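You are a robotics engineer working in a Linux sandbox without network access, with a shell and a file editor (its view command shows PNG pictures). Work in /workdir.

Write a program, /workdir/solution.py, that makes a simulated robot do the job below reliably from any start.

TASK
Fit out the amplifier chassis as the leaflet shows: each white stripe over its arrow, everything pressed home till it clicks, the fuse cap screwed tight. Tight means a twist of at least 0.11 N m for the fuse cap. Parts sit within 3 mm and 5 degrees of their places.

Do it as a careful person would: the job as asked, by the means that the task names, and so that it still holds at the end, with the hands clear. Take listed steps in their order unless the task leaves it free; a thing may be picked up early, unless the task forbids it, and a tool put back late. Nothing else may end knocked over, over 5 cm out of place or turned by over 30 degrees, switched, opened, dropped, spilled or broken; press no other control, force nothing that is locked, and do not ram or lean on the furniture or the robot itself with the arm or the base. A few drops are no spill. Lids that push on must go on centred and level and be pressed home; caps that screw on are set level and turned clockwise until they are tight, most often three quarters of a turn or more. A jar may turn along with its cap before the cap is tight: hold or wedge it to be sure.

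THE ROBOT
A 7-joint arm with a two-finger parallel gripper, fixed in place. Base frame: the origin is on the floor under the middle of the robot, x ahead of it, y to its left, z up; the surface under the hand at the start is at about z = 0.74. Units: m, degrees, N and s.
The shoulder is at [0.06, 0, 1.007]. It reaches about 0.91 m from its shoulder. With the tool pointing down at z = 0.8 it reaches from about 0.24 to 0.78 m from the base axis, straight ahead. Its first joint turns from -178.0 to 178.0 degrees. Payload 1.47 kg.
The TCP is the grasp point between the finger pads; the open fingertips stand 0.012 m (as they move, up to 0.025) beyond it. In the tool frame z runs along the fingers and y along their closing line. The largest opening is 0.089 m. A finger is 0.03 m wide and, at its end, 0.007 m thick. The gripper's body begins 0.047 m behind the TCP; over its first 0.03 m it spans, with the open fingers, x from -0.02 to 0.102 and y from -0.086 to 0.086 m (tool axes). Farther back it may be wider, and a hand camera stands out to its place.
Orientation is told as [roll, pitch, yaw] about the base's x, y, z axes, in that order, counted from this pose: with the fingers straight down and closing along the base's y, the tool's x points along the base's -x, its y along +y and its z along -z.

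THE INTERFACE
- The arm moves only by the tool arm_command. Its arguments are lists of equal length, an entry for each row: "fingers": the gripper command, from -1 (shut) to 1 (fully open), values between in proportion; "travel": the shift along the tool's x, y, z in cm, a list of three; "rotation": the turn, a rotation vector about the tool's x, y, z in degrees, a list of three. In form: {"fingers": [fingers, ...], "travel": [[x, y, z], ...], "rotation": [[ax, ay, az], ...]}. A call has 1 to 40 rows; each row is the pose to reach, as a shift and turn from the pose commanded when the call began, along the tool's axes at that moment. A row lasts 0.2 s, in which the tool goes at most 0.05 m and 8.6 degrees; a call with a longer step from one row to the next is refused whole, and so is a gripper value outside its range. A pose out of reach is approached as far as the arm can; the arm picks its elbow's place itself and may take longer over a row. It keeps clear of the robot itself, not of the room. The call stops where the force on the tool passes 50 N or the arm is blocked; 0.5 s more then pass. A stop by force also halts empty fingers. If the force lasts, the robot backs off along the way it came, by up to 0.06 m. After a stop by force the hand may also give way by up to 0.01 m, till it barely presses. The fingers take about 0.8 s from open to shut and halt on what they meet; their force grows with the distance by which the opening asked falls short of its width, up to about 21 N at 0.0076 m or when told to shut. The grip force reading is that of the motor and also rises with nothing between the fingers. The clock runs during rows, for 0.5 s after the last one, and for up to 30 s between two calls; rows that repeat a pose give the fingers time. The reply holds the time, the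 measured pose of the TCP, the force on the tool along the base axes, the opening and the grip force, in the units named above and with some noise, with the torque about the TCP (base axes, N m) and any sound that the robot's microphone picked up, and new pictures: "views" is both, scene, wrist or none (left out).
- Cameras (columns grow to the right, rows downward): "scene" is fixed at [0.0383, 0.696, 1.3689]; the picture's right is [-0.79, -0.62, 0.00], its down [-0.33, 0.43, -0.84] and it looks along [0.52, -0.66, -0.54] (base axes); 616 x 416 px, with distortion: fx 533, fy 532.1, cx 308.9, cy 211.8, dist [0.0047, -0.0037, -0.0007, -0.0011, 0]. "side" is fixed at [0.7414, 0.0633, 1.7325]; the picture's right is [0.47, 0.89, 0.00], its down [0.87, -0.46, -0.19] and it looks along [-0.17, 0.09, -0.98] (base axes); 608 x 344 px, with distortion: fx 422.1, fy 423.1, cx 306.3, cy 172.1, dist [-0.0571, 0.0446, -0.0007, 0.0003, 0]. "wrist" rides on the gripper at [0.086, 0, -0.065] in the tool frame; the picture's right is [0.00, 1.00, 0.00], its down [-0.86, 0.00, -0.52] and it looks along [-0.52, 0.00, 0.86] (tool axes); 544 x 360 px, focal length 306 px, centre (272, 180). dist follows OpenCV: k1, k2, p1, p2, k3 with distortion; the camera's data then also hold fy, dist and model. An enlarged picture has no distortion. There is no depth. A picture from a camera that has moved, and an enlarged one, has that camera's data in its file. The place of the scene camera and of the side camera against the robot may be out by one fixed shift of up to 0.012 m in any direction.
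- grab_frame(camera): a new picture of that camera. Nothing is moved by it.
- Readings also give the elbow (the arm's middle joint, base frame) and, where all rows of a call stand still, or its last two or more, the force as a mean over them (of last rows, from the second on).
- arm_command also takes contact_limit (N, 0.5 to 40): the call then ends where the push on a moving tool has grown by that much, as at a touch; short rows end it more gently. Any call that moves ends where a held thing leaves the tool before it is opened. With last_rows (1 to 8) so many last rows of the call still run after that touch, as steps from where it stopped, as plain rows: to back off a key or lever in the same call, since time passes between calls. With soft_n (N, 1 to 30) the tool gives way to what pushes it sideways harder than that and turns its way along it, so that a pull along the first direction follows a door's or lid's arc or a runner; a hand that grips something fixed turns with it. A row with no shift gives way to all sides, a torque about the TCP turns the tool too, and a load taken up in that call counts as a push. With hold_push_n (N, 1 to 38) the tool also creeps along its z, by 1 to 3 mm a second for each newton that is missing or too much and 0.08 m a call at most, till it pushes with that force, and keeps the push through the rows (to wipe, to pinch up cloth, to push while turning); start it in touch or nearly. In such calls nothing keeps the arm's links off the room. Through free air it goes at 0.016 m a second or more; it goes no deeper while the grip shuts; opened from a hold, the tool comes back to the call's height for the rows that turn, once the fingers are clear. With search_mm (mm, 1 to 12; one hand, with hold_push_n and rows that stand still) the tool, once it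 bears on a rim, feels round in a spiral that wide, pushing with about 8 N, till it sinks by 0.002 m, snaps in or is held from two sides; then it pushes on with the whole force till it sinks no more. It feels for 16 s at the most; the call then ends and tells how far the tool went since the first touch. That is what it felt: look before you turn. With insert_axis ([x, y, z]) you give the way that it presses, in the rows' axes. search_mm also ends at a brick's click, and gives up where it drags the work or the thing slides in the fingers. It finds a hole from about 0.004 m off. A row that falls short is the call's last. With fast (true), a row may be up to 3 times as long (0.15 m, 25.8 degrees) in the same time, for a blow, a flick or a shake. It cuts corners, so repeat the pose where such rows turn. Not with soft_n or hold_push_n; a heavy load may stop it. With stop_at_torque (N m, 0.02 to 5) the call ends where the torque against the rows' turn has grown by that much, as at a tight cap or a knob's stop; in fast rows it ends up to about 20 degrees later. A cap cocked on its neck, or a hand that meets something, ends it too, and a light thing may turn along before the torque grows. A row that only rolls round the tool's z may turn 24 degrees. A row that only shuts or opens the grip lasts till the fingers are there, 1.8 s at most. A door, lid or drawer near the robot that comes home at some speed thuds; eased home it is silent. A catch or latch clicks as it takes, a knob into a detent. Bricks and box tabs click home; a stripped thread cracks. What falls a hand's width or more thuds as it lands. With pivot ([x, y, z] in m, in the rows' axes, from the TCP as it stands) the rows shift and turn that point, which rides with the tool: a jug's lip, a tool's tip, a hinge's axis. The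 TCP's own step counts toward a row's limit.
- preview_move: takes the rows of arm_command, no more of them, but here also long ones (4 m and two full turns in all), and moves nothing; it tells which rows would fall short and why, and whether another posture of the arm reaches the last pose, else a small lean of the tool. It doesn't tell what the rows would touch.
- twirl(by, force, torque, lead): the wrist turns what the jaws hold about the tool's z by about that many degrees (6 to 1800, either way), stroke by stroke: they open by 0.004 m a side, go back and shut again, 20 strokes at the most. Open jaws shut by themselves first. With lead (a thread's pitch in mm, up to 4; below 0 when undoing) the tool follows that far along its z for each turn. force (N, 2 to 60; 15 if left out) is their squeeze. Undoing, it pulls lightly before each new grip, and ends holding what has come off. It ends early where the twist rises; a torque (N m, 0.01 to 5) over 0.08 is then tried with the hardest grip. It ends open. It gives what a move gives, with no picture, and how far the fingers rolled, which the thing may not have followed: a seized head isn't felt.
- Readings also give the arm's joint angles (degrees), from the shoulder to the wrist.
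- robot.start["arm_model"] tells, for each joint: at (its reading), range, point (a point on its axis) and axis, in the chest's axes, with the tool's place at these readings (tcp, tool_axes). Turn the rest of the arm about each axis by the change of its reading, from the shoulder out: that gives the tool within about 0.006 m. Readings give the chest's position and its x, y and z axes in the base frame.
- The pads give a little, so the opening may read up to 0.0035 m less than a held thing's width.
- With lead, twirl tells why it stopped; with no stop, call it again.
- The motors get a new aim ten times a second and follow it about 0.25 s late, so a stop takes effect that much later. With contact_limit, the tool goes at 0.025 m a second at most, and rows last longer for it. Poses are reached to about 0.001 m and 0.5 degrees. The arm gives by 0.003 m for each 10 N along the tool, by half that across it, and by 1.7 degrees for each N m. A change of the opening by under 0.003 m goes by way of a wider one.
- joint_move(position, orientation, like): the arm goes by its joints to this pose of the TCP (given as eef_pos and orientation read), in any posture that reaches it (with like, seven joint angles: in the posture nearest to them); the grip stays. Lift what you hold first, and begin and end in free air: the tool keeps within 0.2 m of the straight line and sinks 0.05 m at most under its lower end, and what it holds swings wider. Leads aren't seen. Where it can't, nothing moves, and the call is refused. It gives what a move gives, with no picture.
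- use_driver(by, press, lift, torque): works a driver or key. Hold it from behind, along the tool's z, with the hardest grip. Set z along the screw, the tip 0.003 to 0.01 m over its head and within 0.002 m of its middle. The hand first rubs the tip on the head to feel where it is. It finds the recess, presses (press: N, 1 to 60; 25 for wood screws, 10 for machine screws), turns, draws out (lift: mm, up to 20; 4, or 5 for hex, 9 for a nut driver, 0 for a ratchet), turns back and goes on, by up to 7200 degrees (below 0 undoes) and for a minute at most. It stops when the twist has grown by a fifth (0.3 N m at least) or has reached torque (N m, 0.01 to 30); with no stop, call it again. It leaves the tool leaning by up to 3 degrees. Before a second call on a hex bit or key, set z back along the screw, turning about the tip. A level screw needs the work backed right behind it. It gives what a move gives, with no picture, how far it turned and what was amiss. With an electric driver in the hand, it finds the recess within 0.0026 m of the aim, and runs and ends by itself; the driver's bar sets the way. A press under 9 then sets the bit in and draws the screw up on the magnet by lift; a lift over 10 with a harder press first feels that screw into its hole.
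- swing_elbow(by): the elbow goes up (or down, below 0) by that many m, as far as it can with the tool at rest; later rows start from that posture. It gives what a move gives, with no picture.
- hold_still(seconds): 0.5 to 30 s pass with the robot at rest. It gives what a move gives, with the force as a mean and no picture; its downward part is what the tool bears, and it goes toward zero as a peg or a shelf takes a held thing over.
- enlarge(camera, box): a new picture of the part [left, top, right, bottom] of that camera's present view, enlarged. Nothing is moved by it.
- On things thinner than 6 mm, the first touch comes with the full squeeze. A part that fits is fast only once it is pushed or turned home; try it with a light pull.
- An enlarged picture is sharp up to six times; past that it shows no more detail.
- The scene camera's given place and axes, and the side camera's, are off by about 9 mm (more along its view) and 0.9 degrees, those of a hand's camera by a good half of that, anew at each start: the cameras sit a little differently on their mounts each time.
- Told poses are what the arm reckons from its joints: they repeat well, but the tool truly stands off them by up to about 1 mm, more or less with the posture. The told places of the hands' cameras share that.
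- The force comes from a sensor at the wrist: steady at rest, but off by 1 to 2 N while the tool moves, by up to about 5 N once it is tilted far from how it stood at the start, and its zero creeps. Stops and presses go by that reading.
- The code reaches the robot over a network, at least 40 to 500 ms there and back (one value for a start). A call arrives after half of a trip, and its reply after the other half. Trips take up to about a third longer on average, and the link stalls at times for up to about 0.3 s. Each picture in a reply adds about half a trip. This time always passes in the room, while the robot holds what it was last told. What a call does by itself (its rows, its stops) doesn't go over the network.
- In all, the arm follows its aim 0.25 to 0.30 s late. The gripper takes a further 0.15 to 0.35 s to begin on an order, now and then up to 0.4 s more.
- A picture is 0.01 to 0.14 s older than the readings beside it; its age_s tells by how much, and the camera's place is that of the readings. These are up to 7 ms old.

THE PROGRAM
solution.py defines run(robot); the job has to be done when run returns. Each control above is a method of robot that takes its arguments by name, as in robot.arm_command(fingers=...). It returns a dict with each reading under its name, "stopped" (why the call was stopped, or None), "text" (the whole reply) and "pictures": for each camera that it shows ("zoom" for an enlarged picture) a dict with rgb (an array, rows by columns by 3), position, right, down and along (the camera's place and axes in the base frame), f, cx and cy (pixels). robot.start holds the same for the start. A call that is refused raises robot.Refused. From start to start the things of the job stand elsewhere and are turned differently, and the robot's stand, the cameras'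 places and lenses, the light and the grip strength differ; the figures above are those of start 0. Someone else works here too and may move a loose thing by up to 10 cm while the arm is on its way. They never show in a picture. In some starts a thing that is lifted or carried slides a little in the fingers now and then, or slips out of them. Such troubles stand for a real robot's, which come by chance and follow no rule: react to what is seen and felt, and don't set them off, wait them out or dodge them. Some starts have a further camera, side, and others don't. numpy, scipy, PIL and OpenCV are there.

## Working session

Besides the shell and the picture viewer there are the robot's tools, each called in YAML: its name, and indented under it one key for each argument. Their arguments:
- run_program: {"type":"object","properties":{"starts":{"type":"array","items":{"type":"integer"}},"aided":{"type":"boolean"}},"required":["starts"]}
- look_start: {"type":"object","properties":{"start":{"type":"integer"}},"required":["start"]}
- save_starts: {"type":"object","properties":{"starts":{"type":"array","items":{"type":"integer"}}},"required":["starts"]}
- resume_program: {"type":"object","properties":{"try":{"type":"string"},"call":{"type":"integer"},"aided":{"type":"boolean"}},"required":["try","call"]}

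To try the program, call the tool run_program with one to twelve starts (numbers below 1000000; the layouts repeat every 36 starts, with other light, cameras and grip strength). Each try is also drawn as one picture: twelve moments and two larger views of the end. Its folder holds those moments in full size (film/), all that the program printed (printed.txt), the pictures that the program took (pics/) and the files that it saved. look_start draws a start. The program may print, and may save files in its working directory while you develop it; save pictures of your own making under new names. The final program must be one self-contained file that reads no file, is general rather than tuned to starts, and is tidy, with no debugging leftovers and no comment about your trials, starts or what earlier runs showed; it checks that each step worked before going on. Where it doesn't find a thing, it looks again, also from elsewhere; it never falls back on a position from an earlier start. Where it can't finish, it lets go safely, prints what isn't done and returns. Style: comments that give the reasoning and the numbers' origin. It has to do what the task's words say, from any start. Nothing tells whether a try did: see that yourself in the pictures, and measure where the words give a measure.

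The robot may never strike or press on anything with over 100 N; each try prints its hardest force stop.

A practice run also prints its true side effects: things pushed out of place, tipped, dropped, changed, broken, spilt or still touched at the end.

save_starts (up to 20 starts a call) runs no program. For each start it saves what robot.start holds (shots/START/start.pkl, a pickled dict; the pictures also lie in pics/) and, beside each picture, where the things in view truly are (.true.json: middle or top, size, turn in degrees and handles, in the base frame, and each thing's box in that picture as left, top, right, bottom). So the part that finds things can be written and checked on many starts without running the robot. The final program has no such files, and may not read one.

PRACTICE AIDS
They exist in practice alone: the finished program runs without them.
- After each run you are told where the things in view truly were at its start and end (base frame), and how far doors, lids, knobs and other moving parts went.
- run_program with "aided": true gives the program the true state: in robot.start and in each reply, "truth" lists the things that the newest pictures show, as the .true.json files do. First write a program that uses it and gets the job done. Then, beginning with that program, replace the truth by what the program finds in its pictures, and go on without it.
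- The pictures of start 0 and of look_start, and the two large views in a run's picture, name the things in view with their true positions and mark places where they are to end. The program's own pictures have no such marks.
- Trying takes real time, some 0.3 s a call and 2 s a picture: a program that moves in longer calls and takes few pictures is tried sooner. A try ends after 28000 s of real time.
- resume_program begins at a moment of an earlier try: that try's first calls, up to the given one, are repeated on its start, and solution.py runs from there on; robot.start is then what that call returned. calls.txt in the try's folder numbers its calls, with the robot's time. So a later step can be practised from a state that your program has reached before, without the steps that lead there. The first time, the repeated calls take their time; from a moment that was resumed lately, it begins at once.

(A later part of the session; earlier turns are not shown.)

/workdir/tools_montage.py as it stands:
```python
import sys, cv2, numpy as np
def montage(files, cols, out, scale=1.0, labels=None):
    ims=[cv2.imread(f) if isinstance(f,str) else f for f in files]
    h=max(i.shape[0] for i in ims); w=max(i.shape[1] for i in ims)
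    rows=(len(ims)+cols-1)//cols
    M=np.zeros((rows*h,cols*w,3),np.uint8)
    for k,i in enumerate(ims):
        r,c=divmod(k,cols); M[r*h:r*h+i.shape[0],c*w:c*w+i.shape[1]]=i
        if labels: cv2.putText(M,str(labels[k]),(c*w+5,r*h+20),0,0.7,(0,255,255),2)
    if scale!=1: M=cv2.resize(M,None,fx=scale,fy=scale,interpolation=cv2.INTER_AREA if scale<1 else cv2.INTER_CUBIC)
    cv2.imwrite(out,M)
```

```bash
cd /workdir && cat src/c_view.py
```

```text
# ---------------------------------------------------------------- pictures

class View:
    """A picture with its camera. Pixels that show the robot's own fingers are marked unknown (NaN)."""

    def __init__(self, picture, mount=np.eye(4), balance=(0, 1), opening=None):
        self.told = np.eye(4)
        self.told[:3] = np.column_stack([picture[key] for key in ("right", "down", "along", "position")])
        self.pose = self.told @ mount
        self.focal = picture["f"]
        self.centre = np.array([picture["cx"], picture["cy"]]) - 0.5
        self.rgb = picture["rgb"].astype(np.float32)
        self.balance, self.tones = balance, None
        for low, high in [] if opening is None else finger_boxes(opening):
            # The allowance is for the camera's uncertain seat; the pads' inner faces get less of it.
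            box = corners(np.subtract(low, (0.003, 0.0015, 0.003)), np.add(high, (0.003, 0.0015, 0.003)))
            self.hide(apply(self.told @ inv(CAMERA), box))

    def hide(self, points):
        """Marks all that lies behind a convex body as unknown."""
        mask = np.zeros(self.rgb.shape[:2], np.uint8)
        cv2.fillConvexPoly(mask, cv2.convexHull(self.project(points).round().astype(np.int32)), 1)
        self.rgb[mask > 0], self.tones = np.nan, None

    @property
    def eye(self):
        return self.pose[:3, 3]

    def project(self, points):
        local = (points - self.eye) @ self.pose[:3, :3]
        return self.centre + self.focal * local[..., :2] / np.maximum(local[..., 2:], 0.01)

    def rays(self, pixels):
        """The rays through these pixels, each of unit depth."""
        flat = (pixels - self.centre) / self.focal
        return flat @ self.pose[:3, :2].T + self.pose[:3, 2]

    def at(self, points, image=None):
        """What the picture, or a layer made from it, shows at these points of the room."""
        return sample(self.rgb if image is None else image, self.project(points))

    def sees(self, point, margin=0.0):
        return np.isfinite(self.at(point + circle(margin, 0, 6))).all()


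def sample(image, pixels):
    flat = np.clip(pixels.reshape(-1, 2), -9, 9000).astype(np.float32)
    # OpenCV takes no more than 32767 places in a row, so they are folded into rows of 1024.
    folded = np.resize(flat, (len(flat) // 1024 + 1, 1024, 2))
    values = cv2.remap(image, folded, None, cv2.INTER_LINEAR, borderValue=(np.nan,) * 4)
    return values.reshape((-1,) + image.shape[2:])[:len(flat)].reshape(pixels.shape[:-1] + image.shape[2:])


def known_mean(values, weights=1.0, axis=0, doubt=1e-6):
    """The weighted mean of the known values; doubt is the weight of an extra zero."""
    weights = np.isfinite(values) * weights
    return (np.nan_to_num(values) * weights).sum(axis) / (weights.sum(axis) + doubt)


def peaks(score, apart, count):
    """Rows and columns of the highest local maxima."""
    top = np.argwhere((score == ndimage.maximum_filter(score, apart)) & (score > 0))
    return top[np.argsort(-score[tuple(top.T)])[:count]]


# ---------------------------------------------------------------- the chassis

def socket_face(points):
    """Brightness of a socket's top, in its own frame: eight pin holes and the keyed middle hole on white."""
    def outside(centre, radius):
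        return ramp(norm(points[..., :2] - centre[:2], axis=-1), radius - 0.0004, radius + 0.0004)

    face = outside(np.zeros(2), 0.0043) * outside(np.array([0, -0.0042]), 0.0013)
    for pin in 0.0087 * heading(22.5 + 45 * np.arange(8)):
        face = face * outside(pin, 0.0014)
    return face.astype(np.float32)


def spot_chassis(view):
    """The chassis pose that best explains a picture's white discs, and how well (0 to 1).

    The picture is laid flat at the height of the sockets, so only the true chassis has their pattern at
    its true size; the drawings on the leaflet do not.
    """
    step = 0.003
    grid = lattice(0.6, 0.9, step) + (0.4, 0, TABLE + SOCKET_TOP)
    light = np.log(view.at(grid).mean(-1) + 10)
    radius = norm(lattice(0.027, 0.027, step), axis=-1)

    def ring(inner, outer):
        kernel = ((radius >= inner) & (radius <= outer)).astype(np.float32)
        blind = cv2.filter2D(np.isnan(light).astype(np.float32), -1, kernel) > 0.5
        return np.where(blind, np.nan, cv2.filter2D(np.nan_to_num(light), -1, kernel / kernel.sum()))

    face = ring(0.006, 0.015)
    disc = np.nan_to_num(ramp(face - ring(0.020, 0.027), 0.1, 0.55) * ramp(face - ring(0, 0.0035), -0.1, 0.1))
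    disc = cv2.dilate(disc.astype(np.float32), np.ones((2, 2))) * 0.5 + disc * 0.5
    found = grid[tuple(peaks(disc, 7, 40).T)]
    best = (0.0, np.eye(4))
    # Any two discs may be any two sockets; the other four then say whether that is so.
    for a, b in itertools.permutations(found, 2):
        for p, q in itertools.combinations(SOCKETS, 2):
            if abs(norm(b - a) - norm(q - p)) < 0.008:
                guess = pose((a + b) / 2) @ spin(bearing(b - a) - bearing(q - p)) @ pose(-(p + q) / 2)
                score = known_mean(sample(disc, (apply(guess, SOCKETS) - grid[0, 0])[:, :2] / step), doubt=0.01)
                best = max(best, (score, guess), key=lambda entry: entry[0])
    return best


def sight_socket(view, socket, reach):
    """The pixel at which an empty socket's middle is seen, within reach of its expected pose; or None."""
    step, half = 0.0004, 0.0128
    patch = view.at(apply(socket, lattice(half + reach, half + reach, step))).mean(-1)
    if np.isnan(patch).mean() > 0.2:
        return None
    inner = lattice(half, half, step)
    mask = (norm(inner, axis=-1) < half + 0.002).astype(np.float32)
    fit = np.nan_to_num(cv2.matchTemplate(np.nan_to_num(patch), socket_face(inner), cv2.TM_CCOEFF_NORMED, mask=mask),
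                        posinf=0, neginf=0)
    i, j = np.unravel_index(fit.argmax(), fit.shape)
    if fit[i, j] < 0.65 or not 0 < min(i, j) <= max(i, j) < len(fit) - 1:
        return None
    shift = np.array([j + vertex(*fit[i, j - 1:j + 2]), i + vertex(*fit[i - 1:i + 2, j])]) - len(fit) // 2
    return view.project(apply(socket, np.r_[shift * step, 0]))


def calibrate(views, chassis):
    """The chassis pose and the hand camera's true seat, from the sockets as seen from several sides.

    Returns them with the number of sightings that agree to half a millimetre.
    """
    mount, agreed = np.eye(4), 0
    for reach in (0.016, 0.003):
        seen = [(view, socket, sight_socket(view, chassis @ pose(socket), reach))
                for view in views for socket in SOCKETS]
        seen = [entry for entry in seen if entry[2] is not None]
        if len(seen) < 8:
            break

        def misfit(x):
            for view in views:
                view.pose = view.told @ pose(x[4:7] / 1000, x[7:])
            moved = chassis @ pose(x[:3] / 1000, x[3] * UP)
            errors = [(view.project(apply(moved, socket)) - pixel) / view.focal * norm(view.eye - moved[:3, 3])
                      for view, socket, pixel in seen]
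            # In mm. Weak ties keep the table's height and the camera's seat near what is told of them.
            height = (moved[2, 3] - TABLE) * 1000
            return np.r_[np.ravel(errors) * 1000, height * 0.3, x[4:7] * 0.02, x[7:] * 0.1]

        fit = least_squares(misfit, np.r_[np.zeros(4), mount[:3, 3] * 1000, turn_of(mount)], loss="soft_l1", f_scale=0.3)
        agreed = int((norm(misfit(fit.x)[:-7].reshape(-1, 2), axis=1) < 0.5).sum())
        chassis = chassis @ pose(fit.x[:3] / 1000, fit.x[3] * UP)
        mount = pose(fit.x[4:7] / 1000, fit.x[7:])
    return chassis, mount, agreed
```

```bash
cd /workdir && cat src/d_part.py
```

```text
# ---------------------------------------------------------------- finding parts

def tones(view):
    """Brightness, greenness and warmth of each pixel, as logarithms, so that shade changes only the first."""
    if view.tones is None:
        red, green, blue = np.log(view.rgb + 6).transpose(2, 0, 1)
        plain = np.dstack([cv2.GaussianBlur((red + green + blue) / 3, (3, 3), 0.6),
                           cv2.GaussianBlur(green - (red + blue) / 2, (5, 5), 1.0),
                           cv2.GaussianBlur(red - blue, (5, 5), 1.0)])
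        view.tones = ((plain - view.balance[0]) * view.balance[1]).astype(np.float32)
    return view.tones


def outline(view, kind, where, spacing):
    """Points along the part's visible edges, in its own frame, with their normals in the picture."""
    points, normals = [], []
    scale = view.focal / norm(view.eye - kind.middle(where))
    for shape in kind.shapes:
        pixels = view.project(apply(where, shape))
        loop = cv2.convexHull(pixels.astype(np.float32), returnPoints=False)[:, 0]
        loop = np.r_[loop, loop[0]]
        sides = np.diff(pixels[loop], axis=0)
        way = np.r_[0, np.cumsum(norm(sides, axis=1))]
        stops = np.arange(0, way[-1], spacing * scale)
        points.append(np.column_stack([np.interp(stops, way, column) for column in shape[loop].T]))
        normals.append(unit(sides[np.searchsorted(way, stops, "right") - 1] @ [[0, -1], [1, 0]]))
    points, normals = np.vstack(points), np.vstack(normals)
    # An edge is hidden where the line from it to the camera runs through the part itself.
    sight = points + np.multiply.outer(np.geomspace(0.001, 0.08, 14), unit(apply(inv(where), view.eye) - points))
    hidden = (norm(sight[..., :2], axis=-1) < kind.radius_at(sight[..., 2]) - 0.0005).any(0)
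    return points[~hidden], normals[~hidden]


def nearest_edges(view, points, normals, reach):
    """For each point of the room: the nearest clear edge along its normal, and how clear it is (0 to 1, or NaN)."""
    pixels = view.project(points)
    span = max(reach * view.focal / norm(view.eye - points.mean(0)), 2.0)
    offsets = np.linspace(-span, span, 2 * int(min(span, 10)) + 5)
    line = pixels[:, None] + offsets[:, None] * normals[:, None]
    across, along = normals[:, None] * max(0.8, span / 10), normals[:, None] @ [[0, -1], [1, 0]]
    change = sum(sample(tones(view), line + across + k * along) - sample(tones(view), line - across + k * along)
                 for k in (-1.5, 0, 1.5)) / 3
    # Hue counts for more than brightness, since shadows have edges too.
    contrast = norm(change * (1, 3, 1), axis=-1)
    seen = np.isfinite(contrast[:, len(offsets) // 2])
    contrast = np.nan_to_num(contrast, nan=9.0)
    before, at, after = contrast[:, :-2], contrast[:, 1:-1], contrast[:, 2:]
    clear = np.where((at >= before) & (at > after) & (at < 9), at**2 / (at**2 + 0.12**2), 0)
    best = (clear * np.exp(-0.7 * (offsets[1:-1] / span)**2)).argmax(1)
    pick = np.arange(len(points)), best
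    shift = offsets[best + 1] + vertex(before[pick], at[pick], after[pick]) * (offsets[1] - offsets[0])
    return pixels + shift[:, None] * normals, np.where(seen, clear[pick], np.nan)


def fit_part(views, kind, guess, doubt, reaches):
    """Pulls the part's outline onto the edges in the pictures. Returns the pose and the share of outline found.

    doubt: how far the guess may be off along its x, y, z (mm) and about them (degrees).
    reaches: how far to look for edges in each round (mm).
    """
    centre = pose(kind.length / 2 * UP)

    def placed(x):
        return guess @ centre @ pose(x[..., :3] / 1000, x[..., 3:]) @ inv(centre)

    x, share = np.zeros(6), 0.0
    for reach in reaches:
        nudged = placed(x + np.eye(7, 6, -1) * 0.1)
        slopes, errors, clear, grain = [], [], [], []
        for view in views:
            points, normals = outline(view, kind, nudged[0], min(0.0025, kind.radius / 3))
            room = apply(nudged, points)
            edges, strength = nearest_edges(view, room[0], normals, reach / 1000)
            millimetres = norm(view.eye - room[0], axis=1) / view.focal * 1000
            gaps = ((edges - view.project(room)) * normals).sum(-1) * millimetres
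            slopes.append((gaps[0] - gaps[1:]).T / 0.1)
            errors.append(gaps[0])
            clear.append(strength)
            grain.append(0.25 + 0.6 * millimetres)
        slopes, errors, clear, grain = map(np.concatenate, (slopes, errors, clear, grain))
        step = np.zeros(6)
        for _ in range(5):
            # Neighbouring points share their errors, so each counts as if it were good to 2 mm only.
            weights = np.nan_to_num(clear) / (1 + ((errors - slopes @ step) / (0.4 * grain + reach / 5))**2) / 2**2
            prior = 1 / np.square(doubt)
            step = np.linalg.solve(slopes.T * weights @ slopes + np.diag(prior), slopes.T * weights @ errors - prior * x)
        x = x + step
        share = known_mean(clear * ramp(abs(errors - slopes @ step) / grain, 1.7, 0.8), doubt=5)
    return placed(x), float(share)


def colour_balance(views, chassis):
    """The offset and gain that make tones the same in any light.

    Afterwards the green mat, which is most of what lies round the chassis, has no greenness and no warmth,
    the white sockets have a brightness of 1, and the black transformers a greenness of -0.11.
    """
    def shown(points):
        values = np.vstack([view.at(apply(chassis, points).reshape(-1, 3), tones(view)) for view in views])
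        return values[np.isfinite(values).all(1)]

    around = shown(lattice(0.24, 0.2, 0.01))
    mat = np.median(around, 0)
    for spread in (4, 2, 1, 1):
        mat = np.median(around[norm((around - mat) / (0.3, 0.04, 0.08), axis=1) < spread], 0)
    white = np.median(shown(SOCKETS[:, None] + circle(0.0135, 0, 8)), 0)
    tops = [lattice(0.015, 0.006, 0.003) + (np.add(low, high) / 2 + high[2] / 2 * UP) for low, high in CHASSIS_BOXES[2:4]]
    black = np.median(shown(np.array(tops)), 0)
    return np.array([(white[0] - 1, mat[1], mat[2]), (1, 0.11 / np.clip(mat[1] - black[1], 0.05, 0.16), 1)])


def is_colour(values, colour):
    """How well tones fit a colour (0 to 1; NaN where unknown)."""
    low, high = np.array(COLOURS[colour], np.float32).T
    beyond = np.maximum(low - values, values - high) / np.float32((0.3, 0.05, 0.15))
    return np.clip(1 - beyond, 0, 1).prod(-1)


def colour_map(views, places, colour):
    """How much of this colour the pictures agree on at these places; steep lines of sight count most."""
    shown = [is_colour(view.at(places, tones(view)), colour) for view in views]
    steep = [unit(view.eye - places)[..., 2]**8 for view in views]
    return known_mean(np.array(shown), np.array(steep), doubt=0.05).astype(np.float32)


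def likeness(views, kind, feet, axes):
    """For each of many poses: how well the part's colours show there, and stop at its edges (0 to 1)."""
    sides = [(colour, outline) for colour, outline in kind.bands if colour in COLOURS]
    shown, weights = [], []
    for view in views:
        sight = unit(view.eye - feet - axes * kind.length / 2)
        end_on = (sight * axes).sum(-1)
        facing = unit(sight - end_on[:, None] * axes)
        across = np.cross(axes, facing)

        def share(colour, spots):
            points = [feet + z * axes + x * facing + y * across for z, x, y in spots]
            return is_colour(view.at(np.array(points), tones(view)), colour).mean(0)

        scores, areas = [], []
        for colour, outline in sides:
            (low, radius), high = outline[0], outline[-1, 0]
            heights = np.linspace(low, high, 9)[[1, 4, 7]]
            inside = share(colour, [(z, 0.75 * radius, y * radius) for z in heights for y in (-0.65, 0.65)])
            outside = share(colour, [(z, 0, y * radius) for z in heights[::2] for y in (-1.35, 1.35)])
            scores.append(inside * (1 - 0.6 * outside))
            # A band seen nearly end on is a sliver or hidden; black is hard to tell in a part's own shade.
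            areas.append(ramp(abs(end_on), 0.98, 0.6 if colour == "black" else 0.85))
        # A second circle on top is a hole, which shows another colour.
        rim = circle(kind.radius, kind.length if kind.discs else kind.length - 0.005, 8)[:, [2, 0, 1]]
        inside = share(kind.top, rim * (1, 0.68, 0.68))
        outside = share(kind.top, rim[2:7] * (1, 1.35, 1.35))
        if len(kind.discs) > 1:
            outside = np.maximum(outside, share(kind.top, rim[:1] * (1, 0, 0)))
        shown.append(scores + [inside * (1 - 0.6 * outside)])
        weights.append(areas + [ramp(end_on, 0.5, 0.9)])
    shown, weights = np.array(shown), np.array(weights)
    # Every feature that can be seen has to be there: a geometric mean.
    evidence = np.minimum((weights * np.isfinite(shown)).sum(0), 1.5)
    return np.exp(known_mean(np.log(known_mean(shown, weights) + 0.03), evidence)) * ramp(evidence.sum(0), 0, 1)


def views_of(views, point, count):
    """Pictures that show a point from nearby and from sides as different as may be."""
    near = [view for view in views if view.sees(point, 0.035)] or [view for view in views if view.sees(point)]
    near = sorted(near, key=lambda view: norm(view.eye - point))[:2 * count]
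    picked = near[:1]
    while len(picked) < min(count, len(near)):
        picked.append(max(near, key=lambda view: min(norm(view.eye - other.eye) for other in picked)))
    return picked


def pose_doubt(tilt):
    """How far a resting part may be from a first guess; its frame has x up if it lies, z up if it stands."""
    return (4, 4, 3, 3, 3, 0.01) if tilt < 5 else (3, 4, 4, 12, 4, 0.01) if abs(tilt - 90) < 5 else (6, 6, 6, 12, 12, 0.01)


def search(views, kind, region, rests, allowed):
    """Likely poses of a part, as (score, pose).

    region: a level grid of places. rests: the (tilt, surface height) pairs to try. allowed: a test of a point.
    Patches of the part's colours give places; colours give the direction; edges give the pose and the verdict.
    """
    step = norm(region[0, 1] - region[0, 0])
    guesses = []
    for tilt, surface in rests:
        upright = tilt % 180 == 0
        marks = [(colour, outline[:, 0].mean()) for colour, outline in kind.bands if colour in COLOURS]
        marks = [(kind.top, kind.length - 0.002)] + marks[:1] if upright else marks[-2:]
        lean = np.radians(tilt)
        axes = heading(np.arange(0, 1 if upright else 360, 12)) * np.sin(lean) + UP * np.cos(lean)
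        shifts = lattice(0.4 * kind.radius, 0.4 * kind.radius, kind.radius * (0.1 if upright else 0.2)).reshape(-1, 1, 3)
        for colour, height in marks:
            places = region + (surface + kind.foot_height(tilt) + height * np.cos(lean)) * UP
            patch = colour_map(views, places, colour)
            patch = (cv2.GaussianBlur(patch, None, 0.5 * kind.radius / step)
                     - 0.8 * cv2.GaussianBlur(patch, None, 1.3 * kind.radius / step))
            for place in list(filter(allowed, places[tuple(peaks(patch - 0.02, 5, 300).T)]))[:25]:
                near = views_of(views, place, 6)
                feet = (place + shifts - height * axes).reshape(-1, 3)
                tried = np.tile(axes, (len(shifts), 1))
                if near:
                    score = likeness(near, kind, feet, tried)
                    guesses.append((score.max(), frame(feet[score.argmax()], tried[score.argmax()], (0.01, 0, 1)), tilt))
    found = []
    for score, guess, tilt in sorted(guesses, key=lambda entry: -entry[0]):
        if score > 0.2 and len(found) < 20 and all(norm(guess[:3, 3] - where[:3, 3]) > 0.003 for _, where in found):
            near = views_of(views, kind.middle(guess), 6)
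            # A second round lets a fit that has started off badly go on from where it got to.
            found.append(examine(near, kind, examine(near, kind, guess, pose_doubt(tilt))[1], pose_doubt(tilt)))
    return found


def examine(views, kind, guess, doubt):
    """Fits a part to pictures, and scores the outcome by edges and colours together (0 to 1)."""
    if not views:
        return 0.0, guess
    reaches = np.array([6, 4, 3, 2, 1.5, 1]) * min(1, kind.radius / 0.006)
    where, edges = fit_part(views, kind, guess, doubt, reaches)
    return edges * np.sqrt(likeness(views, kind, where[None, :3, 3], where[None, :3, 2])[0]), where


def read_stripe(view, kind, where):
    """The angle about the part's axis at which its stripe shows, and how clearly (0 for not at all)."""
    # Centring the part on its outline in this very picture keeps the camera's errors out of the angle.
    where, _ = fit_part([view], kind, where, (1, 1, 0.5, 0.5, 0.5, 0.01), (1.5, 1))
    eye = apply(inv(where), view.eye) - 0.022 * UP
    # The stripe is 3 mm (10 degrees) wide and stands 0.8 mm proud of the 16 mm base; it is read at half that height.
    angles = bearing(eye) + np.arange(-80, 80.1, 0.5)
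    places = 0.0164 * heading(angles) + np.multiply.outer(np.linspace(0.016, 0.028, 9), UP)[:, None]
    white = np.log(view.at(apply(where, places)).min(-1) + 10)
    white = np.median(ndimage.uniform_filter1d(np.nan_to_num(white, nan=9), 5), 0)
    # Unlike a highlight, it has a sharp edge on both sides.
    rise, fall = white[16:-16] - white[:-32], white[16:-16] - white[32:]
    ridge = np.minimum(rise, fall) * (white[16:-16] < 6)
    middle = ridge.argmax()
    around = slice(middle, middle + 33)
    level = np.clip((white[around] - max(white[middle], white[middle + 32])) / max(ridge[middle], 0.01), 0.3, 0.7) - 0.3
    angle = (angles[around] * level).sum() / (level.sum() + 1e-9)
    return angle, ridge[middle] * ramp(norm(eye[:2]) / norm(eye), 0.1, 0.3)
```

```bash
cd /workdir && cat src/d_relief.py src/e_arm.py
```

```text
# ---------------------------------------------------------------- everything on the table

def relief(views):
    """Points on whatever rises above the table, by stereo between neighbouring pictures taken from above.

    Only edges and print give points; that is enough to keep the hand away from the things that bear them.
    """
    grains = []
    for view in views:
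        # Contrast is evened out locally, because the arm's shadow falls elsewhere in each picture.
        light = cv2.resize(tones(view)[..., 0], None, fx=0.5, fy=0.5, interpolation=cv2.INTER_AREA)
        detail = light - cv2.GaussianBlur(light, (7, 7), 2)
        grains.append(np.nan_to_num(detail / np.sqrt(cv2.blur(detail**2, (3, 3)) + 0.03**2), nan=9))
    size = grains[0].shape[::-1]
    edge = corners((0, 0), size).astype(np.float32)
    # Depths from the floor to 0.15 m under the camera, in steps of under a pixel between next neighbours.
    steps = np.arange(120)
    nearness = np.interp(steps, steps[[0, -1]], (1 / 1.25, 1 / 0.15))
    clouds = []
    for view, grain in zip(views, grains):
        support = np.zeros((len(steps),) + grain.shape, np.float32)
        for i in np.argsort([norm(view.eye - other.eye) for other in views])[1:6]:
            seen = (views[i].project(view.eye + view.rays(2 * edge + 0.5) / nearness[:, None, None]) - 0.5) / 2
            for layer, there in zip(support, seen.astype(np.float32)):
                warped = cv2.warpPerspective(grains[i], cv2.getPerspectiveTransform(there, edge), size, borderValue=9)
                # A neighbour that disagrees counts for nothing, since the point may be hidden from it.
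                layer += np.maximum(0.7 - cv2.blur((warped - grain)**2, (5, 5)), 0)
        best = support.argmax(0).clip(1, len(steps) - 2)
        before, at, after = (np.take_along_axis(support, best[None] + k, 0)[0] for k in (-1, 0, 1))
        rival = (support * (abs(steps[:, None, None] - best) > 3)).max(0)
        sure = (at > 0.8) & (at > rival + 0.35) & (abs(grain) > 0.5) & (grain < 9)
        depth = 1 / np.interp(best + vertex(before, at, after), steps, nearness)
        points = view.eye + view.rays(2 * np.argwhere(sure)[:, ::-1] + 0.5) * depth[sure][:, None]
        # Leads and cloth lie lower than this, and so do most errors of points on the table itself.
        clouds.append(points[points[:, 2] > TABLE + 0.012])
    # A point counts if two more pictures give one within 6 mm of it.
    points = np.vstack(clouds)
    votes = sum(KDTree(cloud).query(points, distance_upper_bound=0.006)[0] < 1 for cloud in clouds)
    return points[votes >= 3]


def find_stands(views, region):
    """The poses of the two stands' top faces."""
    step = norm(region[0, 1] - region[0, 0])
    places = region + (TABLE + STAND_TOP) * UP
    wood = colour_map(views, places, "wood")
    spots = lattice(0.16, 0.16, step)
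    scores = []
    # The floor has the colour of wood too, so there must be none right round the stand.
    for angle in range(0, 180, 3):
        beyond = (abs(apply(spin(-angle), spots)[..., :2]) - STAND_HALF).max(-1)
        inside, outside = beyond < 0, (beyond > 0.004) & (beyond < 0.02)
        scores.append(cv2.filter2D(wood, -1, inside / inside.sum() - outside / outside.sum()))
    score, angle = np.max(scores, 0), 3 * np.argmax(scores, 0)
    stands = []
    for peak in map(tuple, peaks(score - 0.3, int(0.1 / step), 4)):
        guess = pose(places[peak], angle[peak] * UP)
        where, share = fit_part(views_of(views, places[peak], 8), STAND, guess, (5, 5, 1, 0.1, 0.1, 3), (6, 4, 2, 1.5, 1))
        stands.append((share * score[peak], where))
    return [where for share, where in sorted(stands, key=lambda entry: -entry[0])[:2] if share > 0.15]


# ---------------------------------------------------------------- the arm

class Setback(Exception):
    """A step did not work out; the job goes on from whatever is seen then."""


SHOULDER = np.array([0.06, 0, 1.007])
HAND_DOWN = np.diag([-1.0, 1, -1, 1])
# A row may go 0.05 m and 8.6 degrees; these leave room for rounding.
ROW_SHIFT, ROW_TURN = 0.047, 8.2


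class Kinematics:
    """The arm as robot.start describes it, for whole stacks of poses. Joint angles are in degrees."""

    def __init__(self, start):
        model = start["arm_model"]
        self.at = np.array(model["at"])
        self.points = np.add(model["point"], start["chest position"])
        self.axes = unit(model["axis"])
        self.tool = frame(np.add(model["tcp"], start["chest position"]), model["tool_axes"][2], model["tool_axes"][0])

    def forward(self, joints):
        """The tool's poses, and a point on each joint's axis with that axis."""
        T, points, axes = np.tile(np.eye(4), (len(joints), 1, 1)), [], []
        for angle, point, axis in zip((joints - self.at).T, self.points, self.axes):
            points.append(T[:, :3, :3] @ point + T[:, :3, 3])
            axes.append(T[:, :3, :3] @ axis)
            T = T @ pose(point, np.outer(angle, axis))
            T[:, :3, 3] -= T[:, :3, :3] @ point
        return T @ self.tool, np.stack(points, 1), np.stack(axes, 1)

    def solve(self, goals):
        """Joint angles for these poses with the elbow up (third joint at 0); NaN where there are none."""
        joints = np.tile([0.0, 25, 0, 85, 0, 70, 0], (len(goals), 1))
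        joints[:, 0] = bearing(goals[:, :3, 3] - 0.2 * goals[:, :3, 2] - SHOULDER)
        tools, _, axes = self.forward(joints)
        have, want = tools[:, :3, 0], goals[:, :3, 0]
        joints[:, 6] = np.degrees(np.arctan2((np.cross(have, want) * axes[:, 6]).sum(1), (have * want).sum(1)))
        unsolved = np.arange(len(goals))
        for _ in range(25):
            # Damped least squares, in which a radian counts as 0.25 m.
            tools, points, axes = self.forward(joints[unsolved])
            twist = np.cross(tools[:, :3, :3], goals[unsolved, :3, :3], axis=1).sum(2) / 2
            error = np.c_[goals[unsolved, :3, 3] - tools[:, :3, 3], 0.25 * twist]
            slopes = np.concatenate([np.cross(axes, tools[:, None, :3, 3] - points), 0.25 * axes], 2)
            slopes[:, 2] = 0
            step = slopes @ np.linalg.solve(slopes.transpose(0, 2, 1) @ slopes + 1e-4 * np.eye(6), error[..., None])
            step = np.degrees(step[..., 0])
            joints[unsolved] += step * 25 / np.maximum(abs(step).max(1, keepdims=True), 25)
            # The elbow is straight at 23 degrees, and must not fold over.
            joints[:, 3] = np.maximum(joints[:, 3], 26)
            unsolved = unsolved[norm(error, axis=1) > 0.0003]
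            if not len(unsolved):
                break
        joints[:, 6] = wrap(joints[:, 6])
        joints[unsolved] = np.nan
        return joints


def rows_between(a, b):
    """How many rows it takes to get from pose a to pose b."""
    change = inv(a) @ b
    return np.maximum(norm(change[..., :3, 3], axis=-1) / ROW_SHIFT, norm(turn_of(change), axis=-1) / ROW_TURN)


def line(a, b, count):
    """That many evenly spaced poses after a, up to b."""
    change, shares = inv(a) @ b, np.arange(1, count + 1)[:, None] / count
    return a @ pose(shares * change[:3, 3], shares * turn_of(change))


class Arm:
    """The robot's controls in terms of poses in the base frame."""

    def __init__(self, robot):
        self.robot, self.kinematics = robot, Kinematics(robot.start)
        self.opening = FULL_OPENING
        self.note(robot.start)

    def note(self, reply):
        turn = Rotation.from_euler("xyz", reply["orientation"], degrees=True).as_rotvec(degrees=True)
        self.pose = pose(reply["eef_pos"], turn) @ HAND_DOWN
        self.width, self.joints = reply["width"], np.array(reply["joint angles"])
        self.force, self.stopped, self.text = np.array(reply["contact_force"]), reply["stopped"], reply["text"]

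    def rows(self, poses):
        """Rows count from the pose last commanded. Counting them from the measured one takes out standing errors."""
        change = inv(self.pose) @ poses
        return dict(fingers=[2 * self.opening / FULL_OPENING - 1] * len(poses),
                    travel=(100 * change[:, :3, 3]).tolist(), rotation=turn_of(change).tolist())

    def follow(self, legs):
        """Goes along finely spaced paths in as few rows as it can. Tells whether it arrived."""
        rows = []
        for leg in legs:
            way, at = np.r_[0, np.cumsum(rows_between(leg[:-1], leg[1:]))], 0
            while way[at] < way[-1]:
                at = max(at + 1, np.searchsorted(way, way[at] + 0.9) - 1)
                rows.append(leg[at])
            # The arm lags by more than a row: waiting at each corner keeps it from cutting that corner.
            rows += [leg[-1]] if way[-1] > 0.1 else []
        rows, hitches = np.array(rows + [legs[-1][-1]]), 0
        while len(rows) and hitches < 3:
            # The rotation vectors of one call have to stay short of half a turn.
            turned = norm(turn_of(inv(self.pose) @ rows), axis=1) > 160
            count = min(np.r_[turned, True].argmax(), 40)
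            self.note(self.robot.arm_command(**self.rows(rows[:count])))
            if self.stopped and "short" not in self.text:
                return False
            gaps = rows_between(self.pose, rows[:count])
            arrived = gaps[-1] < 0.2
            hitches += not arrived
            rows = rows[count:] if arrived else np.r_[line(self.pose, rows[gaps.argmin()], 3), rows[gaps.argmin():]]
            self.raise_elbow()
        return not len(rows)

    def raise_elbow(self):
        """The elbow drifts sideways in long moves, which uses up the last joint's range; this brings it back up."""
        if abs(self.kinematics.solve(self.pose[None])[0, 6] - self.joints[6]) > 15:
            self.note(self.robot.swing_elbow(by=0.3))

    def move(self, goal, pace=1.0, **options):
        """A straight move at this share of the full speed, and a row to come to rest. Tells whether it arrived."""
        poses = line(self.pose, goal, min(int(rows_between(self.pose, goal) / pace) + 1, 39))
        self.note(self.robot.arm_command(**self.rows(np.r_[poses, poses[-1:]]), **options))
        return not self.stopped and rows_between(self.pose, goal) < 0.2

    def set_opening(self, opening):
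        self.opening = float(np.clip(opening, 0, FULL_OPENING))
        self.note(self.robot.arm_command(**self.rows(self.pose[None])))

    def by_joints(self, goal):
        """Goes to a pose in free air, and into the posture that the kinematics here assume."""
        like = np.nan_to_num(self.kinematics.solve(goal[None])[0]).clip(-170, 170)
        angles = Rotation.from_matrix((goal @ HAND_DOWN)[:3, :3]).as_euler("xyz", degrees=True)
        try:
            self.note(self.robot.joint_move(position=goal[:3, 3].tolist(), orientation=angles.tolist(), like=like.tolist()))
        except self.robot.Refused:
            return False
        return not self.stopped

    def picture(self, point=None, half=0.0):
        """The hand camera's picture, or the part of it within half (m) of a point, enlarged."""
        if point is None:
            return self.robot.grab_frame(camera="wrist")["pictures"]["wrist"]
        lens = self.robot.start["pictures"]["wrist"]
        size, local = np.array(lens["rgb"].shape[1::-1]), apply(inv(self.pose @ CAMERA), point)
        reach = size / 2 * np.clip(half * lens["f"] / local[2] / (size[1] / 2), 1 / 6, 1)
        middle = np.clip(size / 2 + lens["f"] * local[:2] / local[2], reach, size - reach)
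        box = np.r_[middle - reach, middle + reach].round().astype(int)
        return self.robot.enlarge(camera="wrist", box=box.tolist())["pictures"]["zoom"]
```

```bash
cd /workdir && cat src/f_plan.py; cat dev.py; cat mk.sh; cat exp/e9.py
```

```text
# ---------------------------------------------------------------- planning

class Terrain:
    """The height of all that is in the hand's way, and the same with everything grown sideways by each margin."""

    STEP, HALF = 0.002, 0.7
    MARGINS = (0, 0.002, 0.004, 0.008, 0.012, 0.018)
    # What a pose costs if it clears none of the margins, the first only, and so on. One unit of cost is about as
    # bad as a strained joint; an extra regrasp costs 3.
    COSTS = np.array([np.inf, 7, 3.5, 1.5, 0.6, 0.2, 0])

    def __init__(self, centre, points):
        self.origin, self.size = centre[:2] - self.HALF, round(2 * self.HALF / self.STEP)
        heights = np.full((self.size, self.size), TABLE, np.float32)
        np.maximum.at(heights, self.cells(points), points[:, 2])
        self.layers = np.dstack([cv2.dilate(heights, disc(margin / self.STEP)) for margin in self.MARGINS])

    def cells(self, points):
        index = ((points[..., :2] - self.origin) / self.STEP).astype(np.int32).clip(0, self.size - 1)
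        return index[..., 0], index[..., 1]

    def crowding(self, points, headroom):
        """The cost of each set of points for how near it comes to things. It is as free all the way up from there."""
        return self.COSTS[(self.layers[self.cells(points)] < points[..., 2:] - headroom).all(-2).sum(-1)]

    def hidden(self, eyes, points):
        """For each eye, the share of the points that it cannot see."""
        sight = unit(eyes[:, None] - points)[:, :, None] * np.geomspace(0.012, 0.2, 16)[:, None] + points[:, None]
        return (self.layers[self.cells(sight)][..., 2] > sight[..., 2]).any(-1).mean(-1)


def disc(radius):
    return (norm(lattice(radius, radius, 1), axis=-1) <= radius + 0.3).astype(np.uint8)


def strain(joints):
    """A cost for postures near the arm's limits, a straight elbow or a straight wrist; infinite beyond them."""
    shoulder, elbow, forearm, wrist, roll = joints[..., 1], joints[..., 3], *abs(np.moveaxis(joints[..., 4:], -1, 0))
    cost = (1.5 * ramp(roll, 110, 165) + ramp(elbow, 155, 174) + ramp(elbow, 50, 26) + 1.5 * ramp(forearm, 55, 110)
            + ramp(wrist, 15, 3))
    possible = (roll < 165) & (elbow < 174) & (forearm < 110) & (shoulder > -80) & (joints[..., 5] > -80)
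    return np.where(possible, cost, np.inf)


@functools.cache
def grasps_of(kind):
    """Ways to hold a part, as tool poses in its frame, with a cost for how poorly each holds.

    The pads always lie along the part. The hand leans from coming down its axis (0) through square to it (90),
    with the camera on the side of the part's top (above 0) or of its foot.
    """
    tip = fingertip(kind.width)
    pad = box_skin(((-PAD_HALF, kind.width / 2, PAD_BACK), (PAD_HALF, kind.width / 2, tip)), 0.001)
    rest = hand_points(kind.width)
    rest = rest[rest[:, 2] < -0.035]
    enough = min(0.026, 0.9 * np.ptp(kind.grip))
    grasps, costs = [], []
    for lean in [0] + [side * lean for lean in (7, 15, 25, 35, 45, 55, 65, 75, 90, 110, 130) for side in (1, -1)]:
        sin, cos = np.sin(np.radians(lean)), np.cos(np.radians(lean))
        corner, middle = np.array([np.sign(sin * cos) * PAD_HALF, 0, tip]), np.array([0, 0, tip - PAD_HALF])
        full = PAD_HALF * (abs(sin) + abs(cos))
        # How far the pads' foremost corner reaches past the axis. Round a lying part the table limits that.
        for depth in [full] + [kind.radius - 0.0035, 0.35 * kind.radius] * (abs(lean) > 30):
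            for height in np.arange(kind.grip[0], kind.grip[1] + 0.013, 0.004 if kind.length < 0.04 else 0.007):
                anchor = corner + (middle - corner) * depth / full
                grasp = pose(height * UP) @ HAND_DOWN @ pose(turn=(0, lean, 0)) @ pose(-anchor)
                x, y, z = apply(grasp, pad).T
                touching = z[(abs(x) < 0.0007) & (z < kind.grip[1])]
                if len(touching) < 2 or touching.min() < kind.grip[0] or np.ptp(touching) < 0.45 * enough:
                    continue
                if (np.hypot(x, y) > kind.radius_at(z) - 0.0003).all() and kind.distance(np.eye(4), apply(grasp, rest)).min() > 0.004:
                    grasps.append(grasp)
                    costs.append(2.5 * ramp(np.ptp(touching), enough, 0.4 * enough) + 1.5 * ramp(depth, 0.014, 0.004)
                                 + 8 * (height - kind.grip[0]))
    return np.array(grasps), np.array(costs)


SPINS = spin(np.arange(0, 360, 15))
# The hand stops this high over where it is to grasp or let go, to take a last look.
HOVER = 0.045


class Planner:
    """Weighs poses and ways of the hand by the room round them and by the arm's posture."""

    def __init__(self, kinematics, terrain):
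        self.kinematics, self.terrain = kinematics, terrain

    def crowding(self, tools, joints, body, headroom):
        """The hand (body: points in the tool frame) and the forearm against the terrain."""
        costs = []
        for part in np.array_split(np.arange(len(tools)), len(tools) // 200 + 1):
            elbow, wrist = self.kinematics.forward(joints[part])[1][:, 3:5].transpose(1, 0, 2)
            # The wrist and forearm are within 0.06 m of the line from the fifth joint to the elbow.
            ball = np.vstack([circle(0.06, 0, 12), circle(0.042, -0.042, 8), [-0.06 * UP]])
            forearm = [(wrist + share * (elbow - wrist))[:, None] + ball for share in (0, 0.15, 0.3, 0.5)]
            costs.append(self.terrain.crowding(np.concatenate([apply(tools[part], body)] + forearm, 1), headroom))
        return np.concatenate(costs)

    def effort(self, tools, opening, hover=HOVER, headroom=0.0015):
        """The cost of coming straight down from hover onto each of these poses; infinite if it cannot be done."""
        shape, tools = tools.shape[:-2], tools.reshape(-1, 4, 4)
        costs, lean = np.full(len(tools), np.inf), 180 - tilt_of(tools)
        tips = np.vstack([corners(*box) for box in finger_boxes(opening)])
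        rest = np.flatnonzero(lean < 78)
        rest = rest[np.isfinite(self.terrain.crowding(apply(tools[rest], tips), headroom))]
        joints = self.kinematics.solve(tools[rest])
        above = self.kinematics.solve(raised(tools[rest], hover))
        costs[rest] = np.maximum(strain(joints), strain(above)) + (lean[rest] / 55)**2
        fine = np.isfinite(costs[rest])
        costs[rest[fine]] += self.crowding(tools[rest[fine]], joints[fine], hand_points(opening), headroom)
        return costs.reshape(shape)

    def route(self, start, goal, body):
        """The legs of a way: straight up, across by even joint motion, straight down. None if there is no way."""
        lifts = np.array([0, 0.025, 0.05, 0.09, 0.14])
        ups, downs = (self.kinematics.solve(raised(end, lifts)) for end in (start, goal))

        def across(up, down, bow, count):
            # A bow draws the arm up and in on the way, to get over or round tall things.
            shares = np.linspace(0, 1, count)[:, None]
            return ups[up] + shares * (downs[down] - ups[up]) + np.sin(np.pi * shares) * bow * np.array([0, -1, 0, 0.6, 0, 0, 0])

        best, choice = np.inf, None
        ways = itertools.product(range(len(lifts)), range(len(lifts)), (0, 8, 20, 40))
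        for length, way in sorted((4 * (lifts[way[0]] + lifts[way[1]]) + way[2] / 50, way) for way in ways):
            joints = across(*way, 40)
            if length < best and np.isfinite(joints).all() and joints[:, 3].max() < 176:
                tools = self.kinematics.forward(joints)[0]
                cost = length + 2 * self.crowding(tools, joints, body, 0.005).max()
                if cost < best:
                    cost += min(2 * self.crowding(tools, joints, body, 0.02).max(), 3)
                    best, choice = min((best, choice), (cost, way), key=lambda entry: entry[0])
        if choice is None:
            return None
        top, end = raised(start, lifts[choice[0]]), raised(goal, lifts[choice[1]])
        middle = self.kinematics.forward(across(*choice, 400))[0]
        return [np.r_[[start], line(start, top, 30)], np.r_[[top], middle[1:-1], [end]], np.r_[[end], line(end, goal, 30)]]

    def vantage(self, start, points, wish):
        """The best pose from which to see these points. wish gives a cost for each direction to the camera."""
        grid = np.meshgrid(np.arange(0, 360, 15), (12, 25, 38, 50), np.arange(0, 360, 30), (0.21, 0.29))
        around, slant, roll, distance = (values.ravel() for values in grid)
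        middle = points.mean(0)
        cameras = pose(middle) @ spin(around) @ pose(turn=np.outer(slant, (0, 1, 0))) @ spin(roll) @ raised(HAND_DOWN, distance)
        tools = cameras @ inv(CAMERA)
        costs = (self.effort(tools, FULL_OPENING, 0, 0.02) + wish(-cameras[:, :3, 2]) + rows_between(start, tools) / 25
                 + 5 * self.terrain.hidden(cameras[:, :3, 3], points) + 6 * distance)
        if not np.isfinite(costs).any():
            raise Setback("there is no place to look from")
        return tools[costs.argmin()]
import glob,pickle,sys,os,time,json,importlib
import numpy as np,cv2
np.set_printoptions(precision=4,suppress=True,linewidth=200)
src=''.join(open(f).read() for f in sorted(glob.glob('/workdir/src/*.py')))
open('/workdir/sol.py','w').write(src)
from sol import *
import sol,truth
from tools_montage import montage
RUNS={int(d.split('start')[1]):d for d in sorted(glob.glob('/workdir/runs/009_*')+glob.glob('/workdir/runs/01[01]_*')) if os.path.exists(d+'/cal2.pkl')}
def load(d,pat,mount=np.eye(4),bal=(0,1)):
    out=[]
    for f in sorted(glob.glob(f'{d}/{pat}.pkl')):
        k=pickle.load(open(f,'rb')); v=View(k['pic'],mount,bal,k['width']); v.name=os.path.basename(f)[:-4]; v.truth=k['truth'] or []; v.T=k['T']; v.q=k['q']; out.append(v)
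    return out
def alltruth(views):
    T={}
    for v in views:
        for t in v.truth:
            if 'centre' in t: T[(t['name'],round(t['centre'][0],2),round(t['centre'][1],2))]=t
    return list(T.values())
def bgr(v,g=0.7): return (255*(np.nan_to_num(v.rgb,nan=0)[:,:,::-1]/255)**g).astype(np.uint8).copy()
KINDS={'fuse':FUSE,'fuse cap':CAP,'capacitor can':CAPACITOR,'short valve':SHORT,'tall valve':TALL,'rectifier valve':RECTIFIER,'valve shield':SHIELD}
def drawpart(im,v,kind,P,col=(0,0,255),s=1):
    pts,_=outline(v,kind,P,0.002)
    for u in v.project(apply(P,pts)): cv2.circle(im,tuple((((u+.5)*s-.5)*16).astype(int).tolist()),10,col,-1,cv2.LINE_AA,4)
    return im
RUNS2={int(d.split('start')[1]):d for d in sorted(glob.glob('/workdir/runs/015_*'))}
def prep(d):
    """views (calibrated, balanced), chassis, truth list"""
    f='/workdir/tmp/prep_%s.pkl'%os.path.basename(d)
    if not os.path.exists(f):
        V=load(d,'s??'); C=load(d,'cal?')
        ch=max((spot_chassis(v) for v in V[len(V)//2-1:len(V)//2+2]+[V[len(V)//6]]),key=lambda e:e[0])[1]
        ch,X,n=calibrate(V+C,ch); pickle.dump((ch,X,colour_balance(V+C,ch)),open(f,'wb'))
    ch,X,bal=pickle.load(open(f,'rb')); V=load(d,'s??',X,bal)
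    return V,ch,alltruth(V)
#!/bin/bash
# solution.py = all of src + optional experiment files
cd /workdir; cat src/*.py "$@" > /workdir/solution.py


import pickle
def keep(name,arm,p,truth=None):
    cv2.imwrite(name+'.png',p['rgb'][:,:,::-1]); pickle.dump(dict(pic=p,T=arm.pose,q=arm.joints,width=arm.width,truth=truth),open(name+'.pkl','wb'))
def viewpose(P,dist,lean,roll):
    R=spin(bearing(P-SHOULDER))@pose(turn=(0,-lean,0))@spin(180+roll)@HAND_DOWN
    return pose(P-apply(R@CAMERA,(0,0,dist)))@R
def jpath(arm,goal):
    a,b=arm.kinematics.solve(np.array([arm.pose,goal]))
    P=arm.kinematics.forward(np.linspace(a,b,200))[0]
    return P@inv(P[0])@arm.pose if False else np.concatenate([[arm.pose],P[1:-1],[goal]])
def run(robot):
    arm=Arm(robot)
    sc,chassis=max((spot_chassis(View(p)) for p in robot.start['pictures'].values()),key=lambda e:e[0])
    if arm.pose[2,3]<1.08: arm.move(raised(arm.pose,1.08-arm.pose[2,3]))
    arm.move(arm.pose@spin(-arm.joints[6]))
    print('jm',arm.by_joints(arm.pose),arm.joints)
    az=bearing(chassis[:3,3]-SHOULDER)
    for i,r in enumerate((0.40,0.58,0.76)):
        for j,t in enumerate(np.linspace(-.27,.27,7)[::1 if i%2==0 else -1]):
            T=viewpose(SHOULDER*(1,1,0)+r*heading(az+np.degrees(t/r))+TABLE*UP,.43,31,0)
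            if not arm.follow(jpath(arm,T)): print('short',i,j,arm.text[-200:])
            r_=robot.grab_frame(camera='wrist'); keep('s%d%d'%(i,j),arm,r_['pictures']['wrist'],r_.get('truth'))
    C=apply(chassis,SOCKET_TOP*UP)
    for k,(lean,roll) in enumerate([(15,-90),(25,0),(15,90)]):
        arm.follow(jpath(arm,viewpose(C,.36,lean,roll))); keep('cal%d'%k,arm,arm.picture(C,.13))
    if abs(robot.start['eef_pos'][0]-.4414)>.002: return
    # preview experiment
    arm.follow(jpath(arm,viewpose(np.array([.5,0,.74]),.43,0,0)))
    rng=np.random.default_rng(0); log=[]
    while len(log)<500:
        r=rng.choice([rng.uniform(.2,.45),rng.uniform(.45,.9)]); lean=rng.choice([0,rng.uniform(-75,75),rng.uniform(-75,75)]); roll=rng.uniform(-180,180)
        T=pose(SHOULDER*(1,1,0)+r*heading(rng.uniform(-60,60))+rng.uniform(.76,.95)*UP)
        T=T@spin(bearing(T[:3,3]-SHOULDER)+180+roll)@pose(turn=(0,lean,0))@HAND_DOWN
        q=arm.kinematics.solve(T[None])[0]
        if np.isnan(q[0]): continue
        res=robot.preview_move(**arm.rows(jpath(arm,T)[9::10]))
        log.append((T,q,res['text']))
    pickle.dump(log,open('preview.pkl','wb')); print(res.keys(),res['stopped'])
```

```bash
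cd /workdir; cat t_s2.py; ls runs | tail -40; cat truth.py
```

```text
from dev import *
def one(s):
    V,ch,T=prep(RUNS2[s]); P=pickle.load(open('tmp/rel%d.pkl'%s,'rb')); t0=time.time()
    region=lattice(.48,.48,.004)+np.r_[ch[:2,3],0]; S=find_stands(V,region); out='%d'%s
    for w in S:
        g=min((t for t in T if t['name']=='valve stand'),key=lambda t:norm(w[:2,3]-t['centre'][:2]))
        out+=' %s'%(((w[:3,3]-g['centre']-.009*UP)*1e3).round(1))
    for b in CHASSIS_BOXES+[((-.14,-.06,0),(.14,.06,.076))]: P=P[box_distance(ch,b,P)>.008]
    for w in S: P=P[box_distance(w,STAND_BOX,P)>.007]
    tree=KDTree(P)
    def allowed(p): return tree.query(p,[10])[0][0]<.028
    for name,k in KINDS.items():
        if k is FUSE: continue
        rests=[(0,.741)]+([(90,.74)] if k.keyed else [])
        if s==26 and k is TALL: rests+=[(t,.742) for t in (30,50,70,110)]
        R=search(V,k,region,rests,allowed)
        G=[t for t in T if t['name']==name]
        def ok(P,g): return norm(k.middle(P)-g['centre'])<.005 and abs(tilt_of(P)-g['tilt'])<6 and (g['tilt']<10 or abs((bearing(P[:3,2])-g['yaw'])%180-90)<6)
        best=[max([sc for sc,P in R if ok(P,g)]+[0]) for g in G]
        f=max([sc for sc,P in R if all(norm(k.middle(P)-g['centre'])>.03 for g in G)]+[0])
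        n=max([sc for sc,P in R if not any(ok(P,g) for g in G) and any(norm(k.middle(P)-g['centre'])<=.03 for g in G)]+[0])
        out+=' | %s %s f%02d n%02d%s'%(name[:5],'/'.join('%02d'%(100*b) for b in best),100*f,100*n,'!!' if min(best)<max(f+.08,n) else '')
    return out+' %.0fs'%(time.time()-t0)
if __name__=='__main__':
    cv2.setNumThreads(1)
    from multiprocessing import Pool
    with Pool(2) as p:
        for o in p.imap(one,[int(a) for a in sys.argv[1:]] or sorted(RUNS2)): print(o,flush=True)
009_start7
009_start8
009_start9
010_start12
010_start13
010_start14
010_start15
010_start16
010_start17
010_start18
010_start19
010_start2
010_start36
010_start39
010_start6
011_start20
011_start21
011_start22
011_start23
011_start24
011_start25
011_start26
011_start27
011_start28
011_start29
011_start30
011_start31
012_start0
013_start0
014_start0
015_start11
015_start16
015_start23
015_start25
015_start26
015_start29
015_start30
015_start32
015_start35
015_start4
import json,pickle,os
def things(i):
    T={}
    for c in ['scene','wrist','side']:
        f=f'/workdir/shots/{i}/pics/000_{c}.true.json'
        if not os.path.exists(f): continue
        for x in json.load(open(f))['things']:
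            T[(x['name'],tuple(x.get('centre',x.get('top',[0,0,0]))))]=x
    return [T[k] for k in sorted(T)]
def start(i): return pickle.load(open(f'/workdir/shots/{i}/start.pkl','rb'))
```

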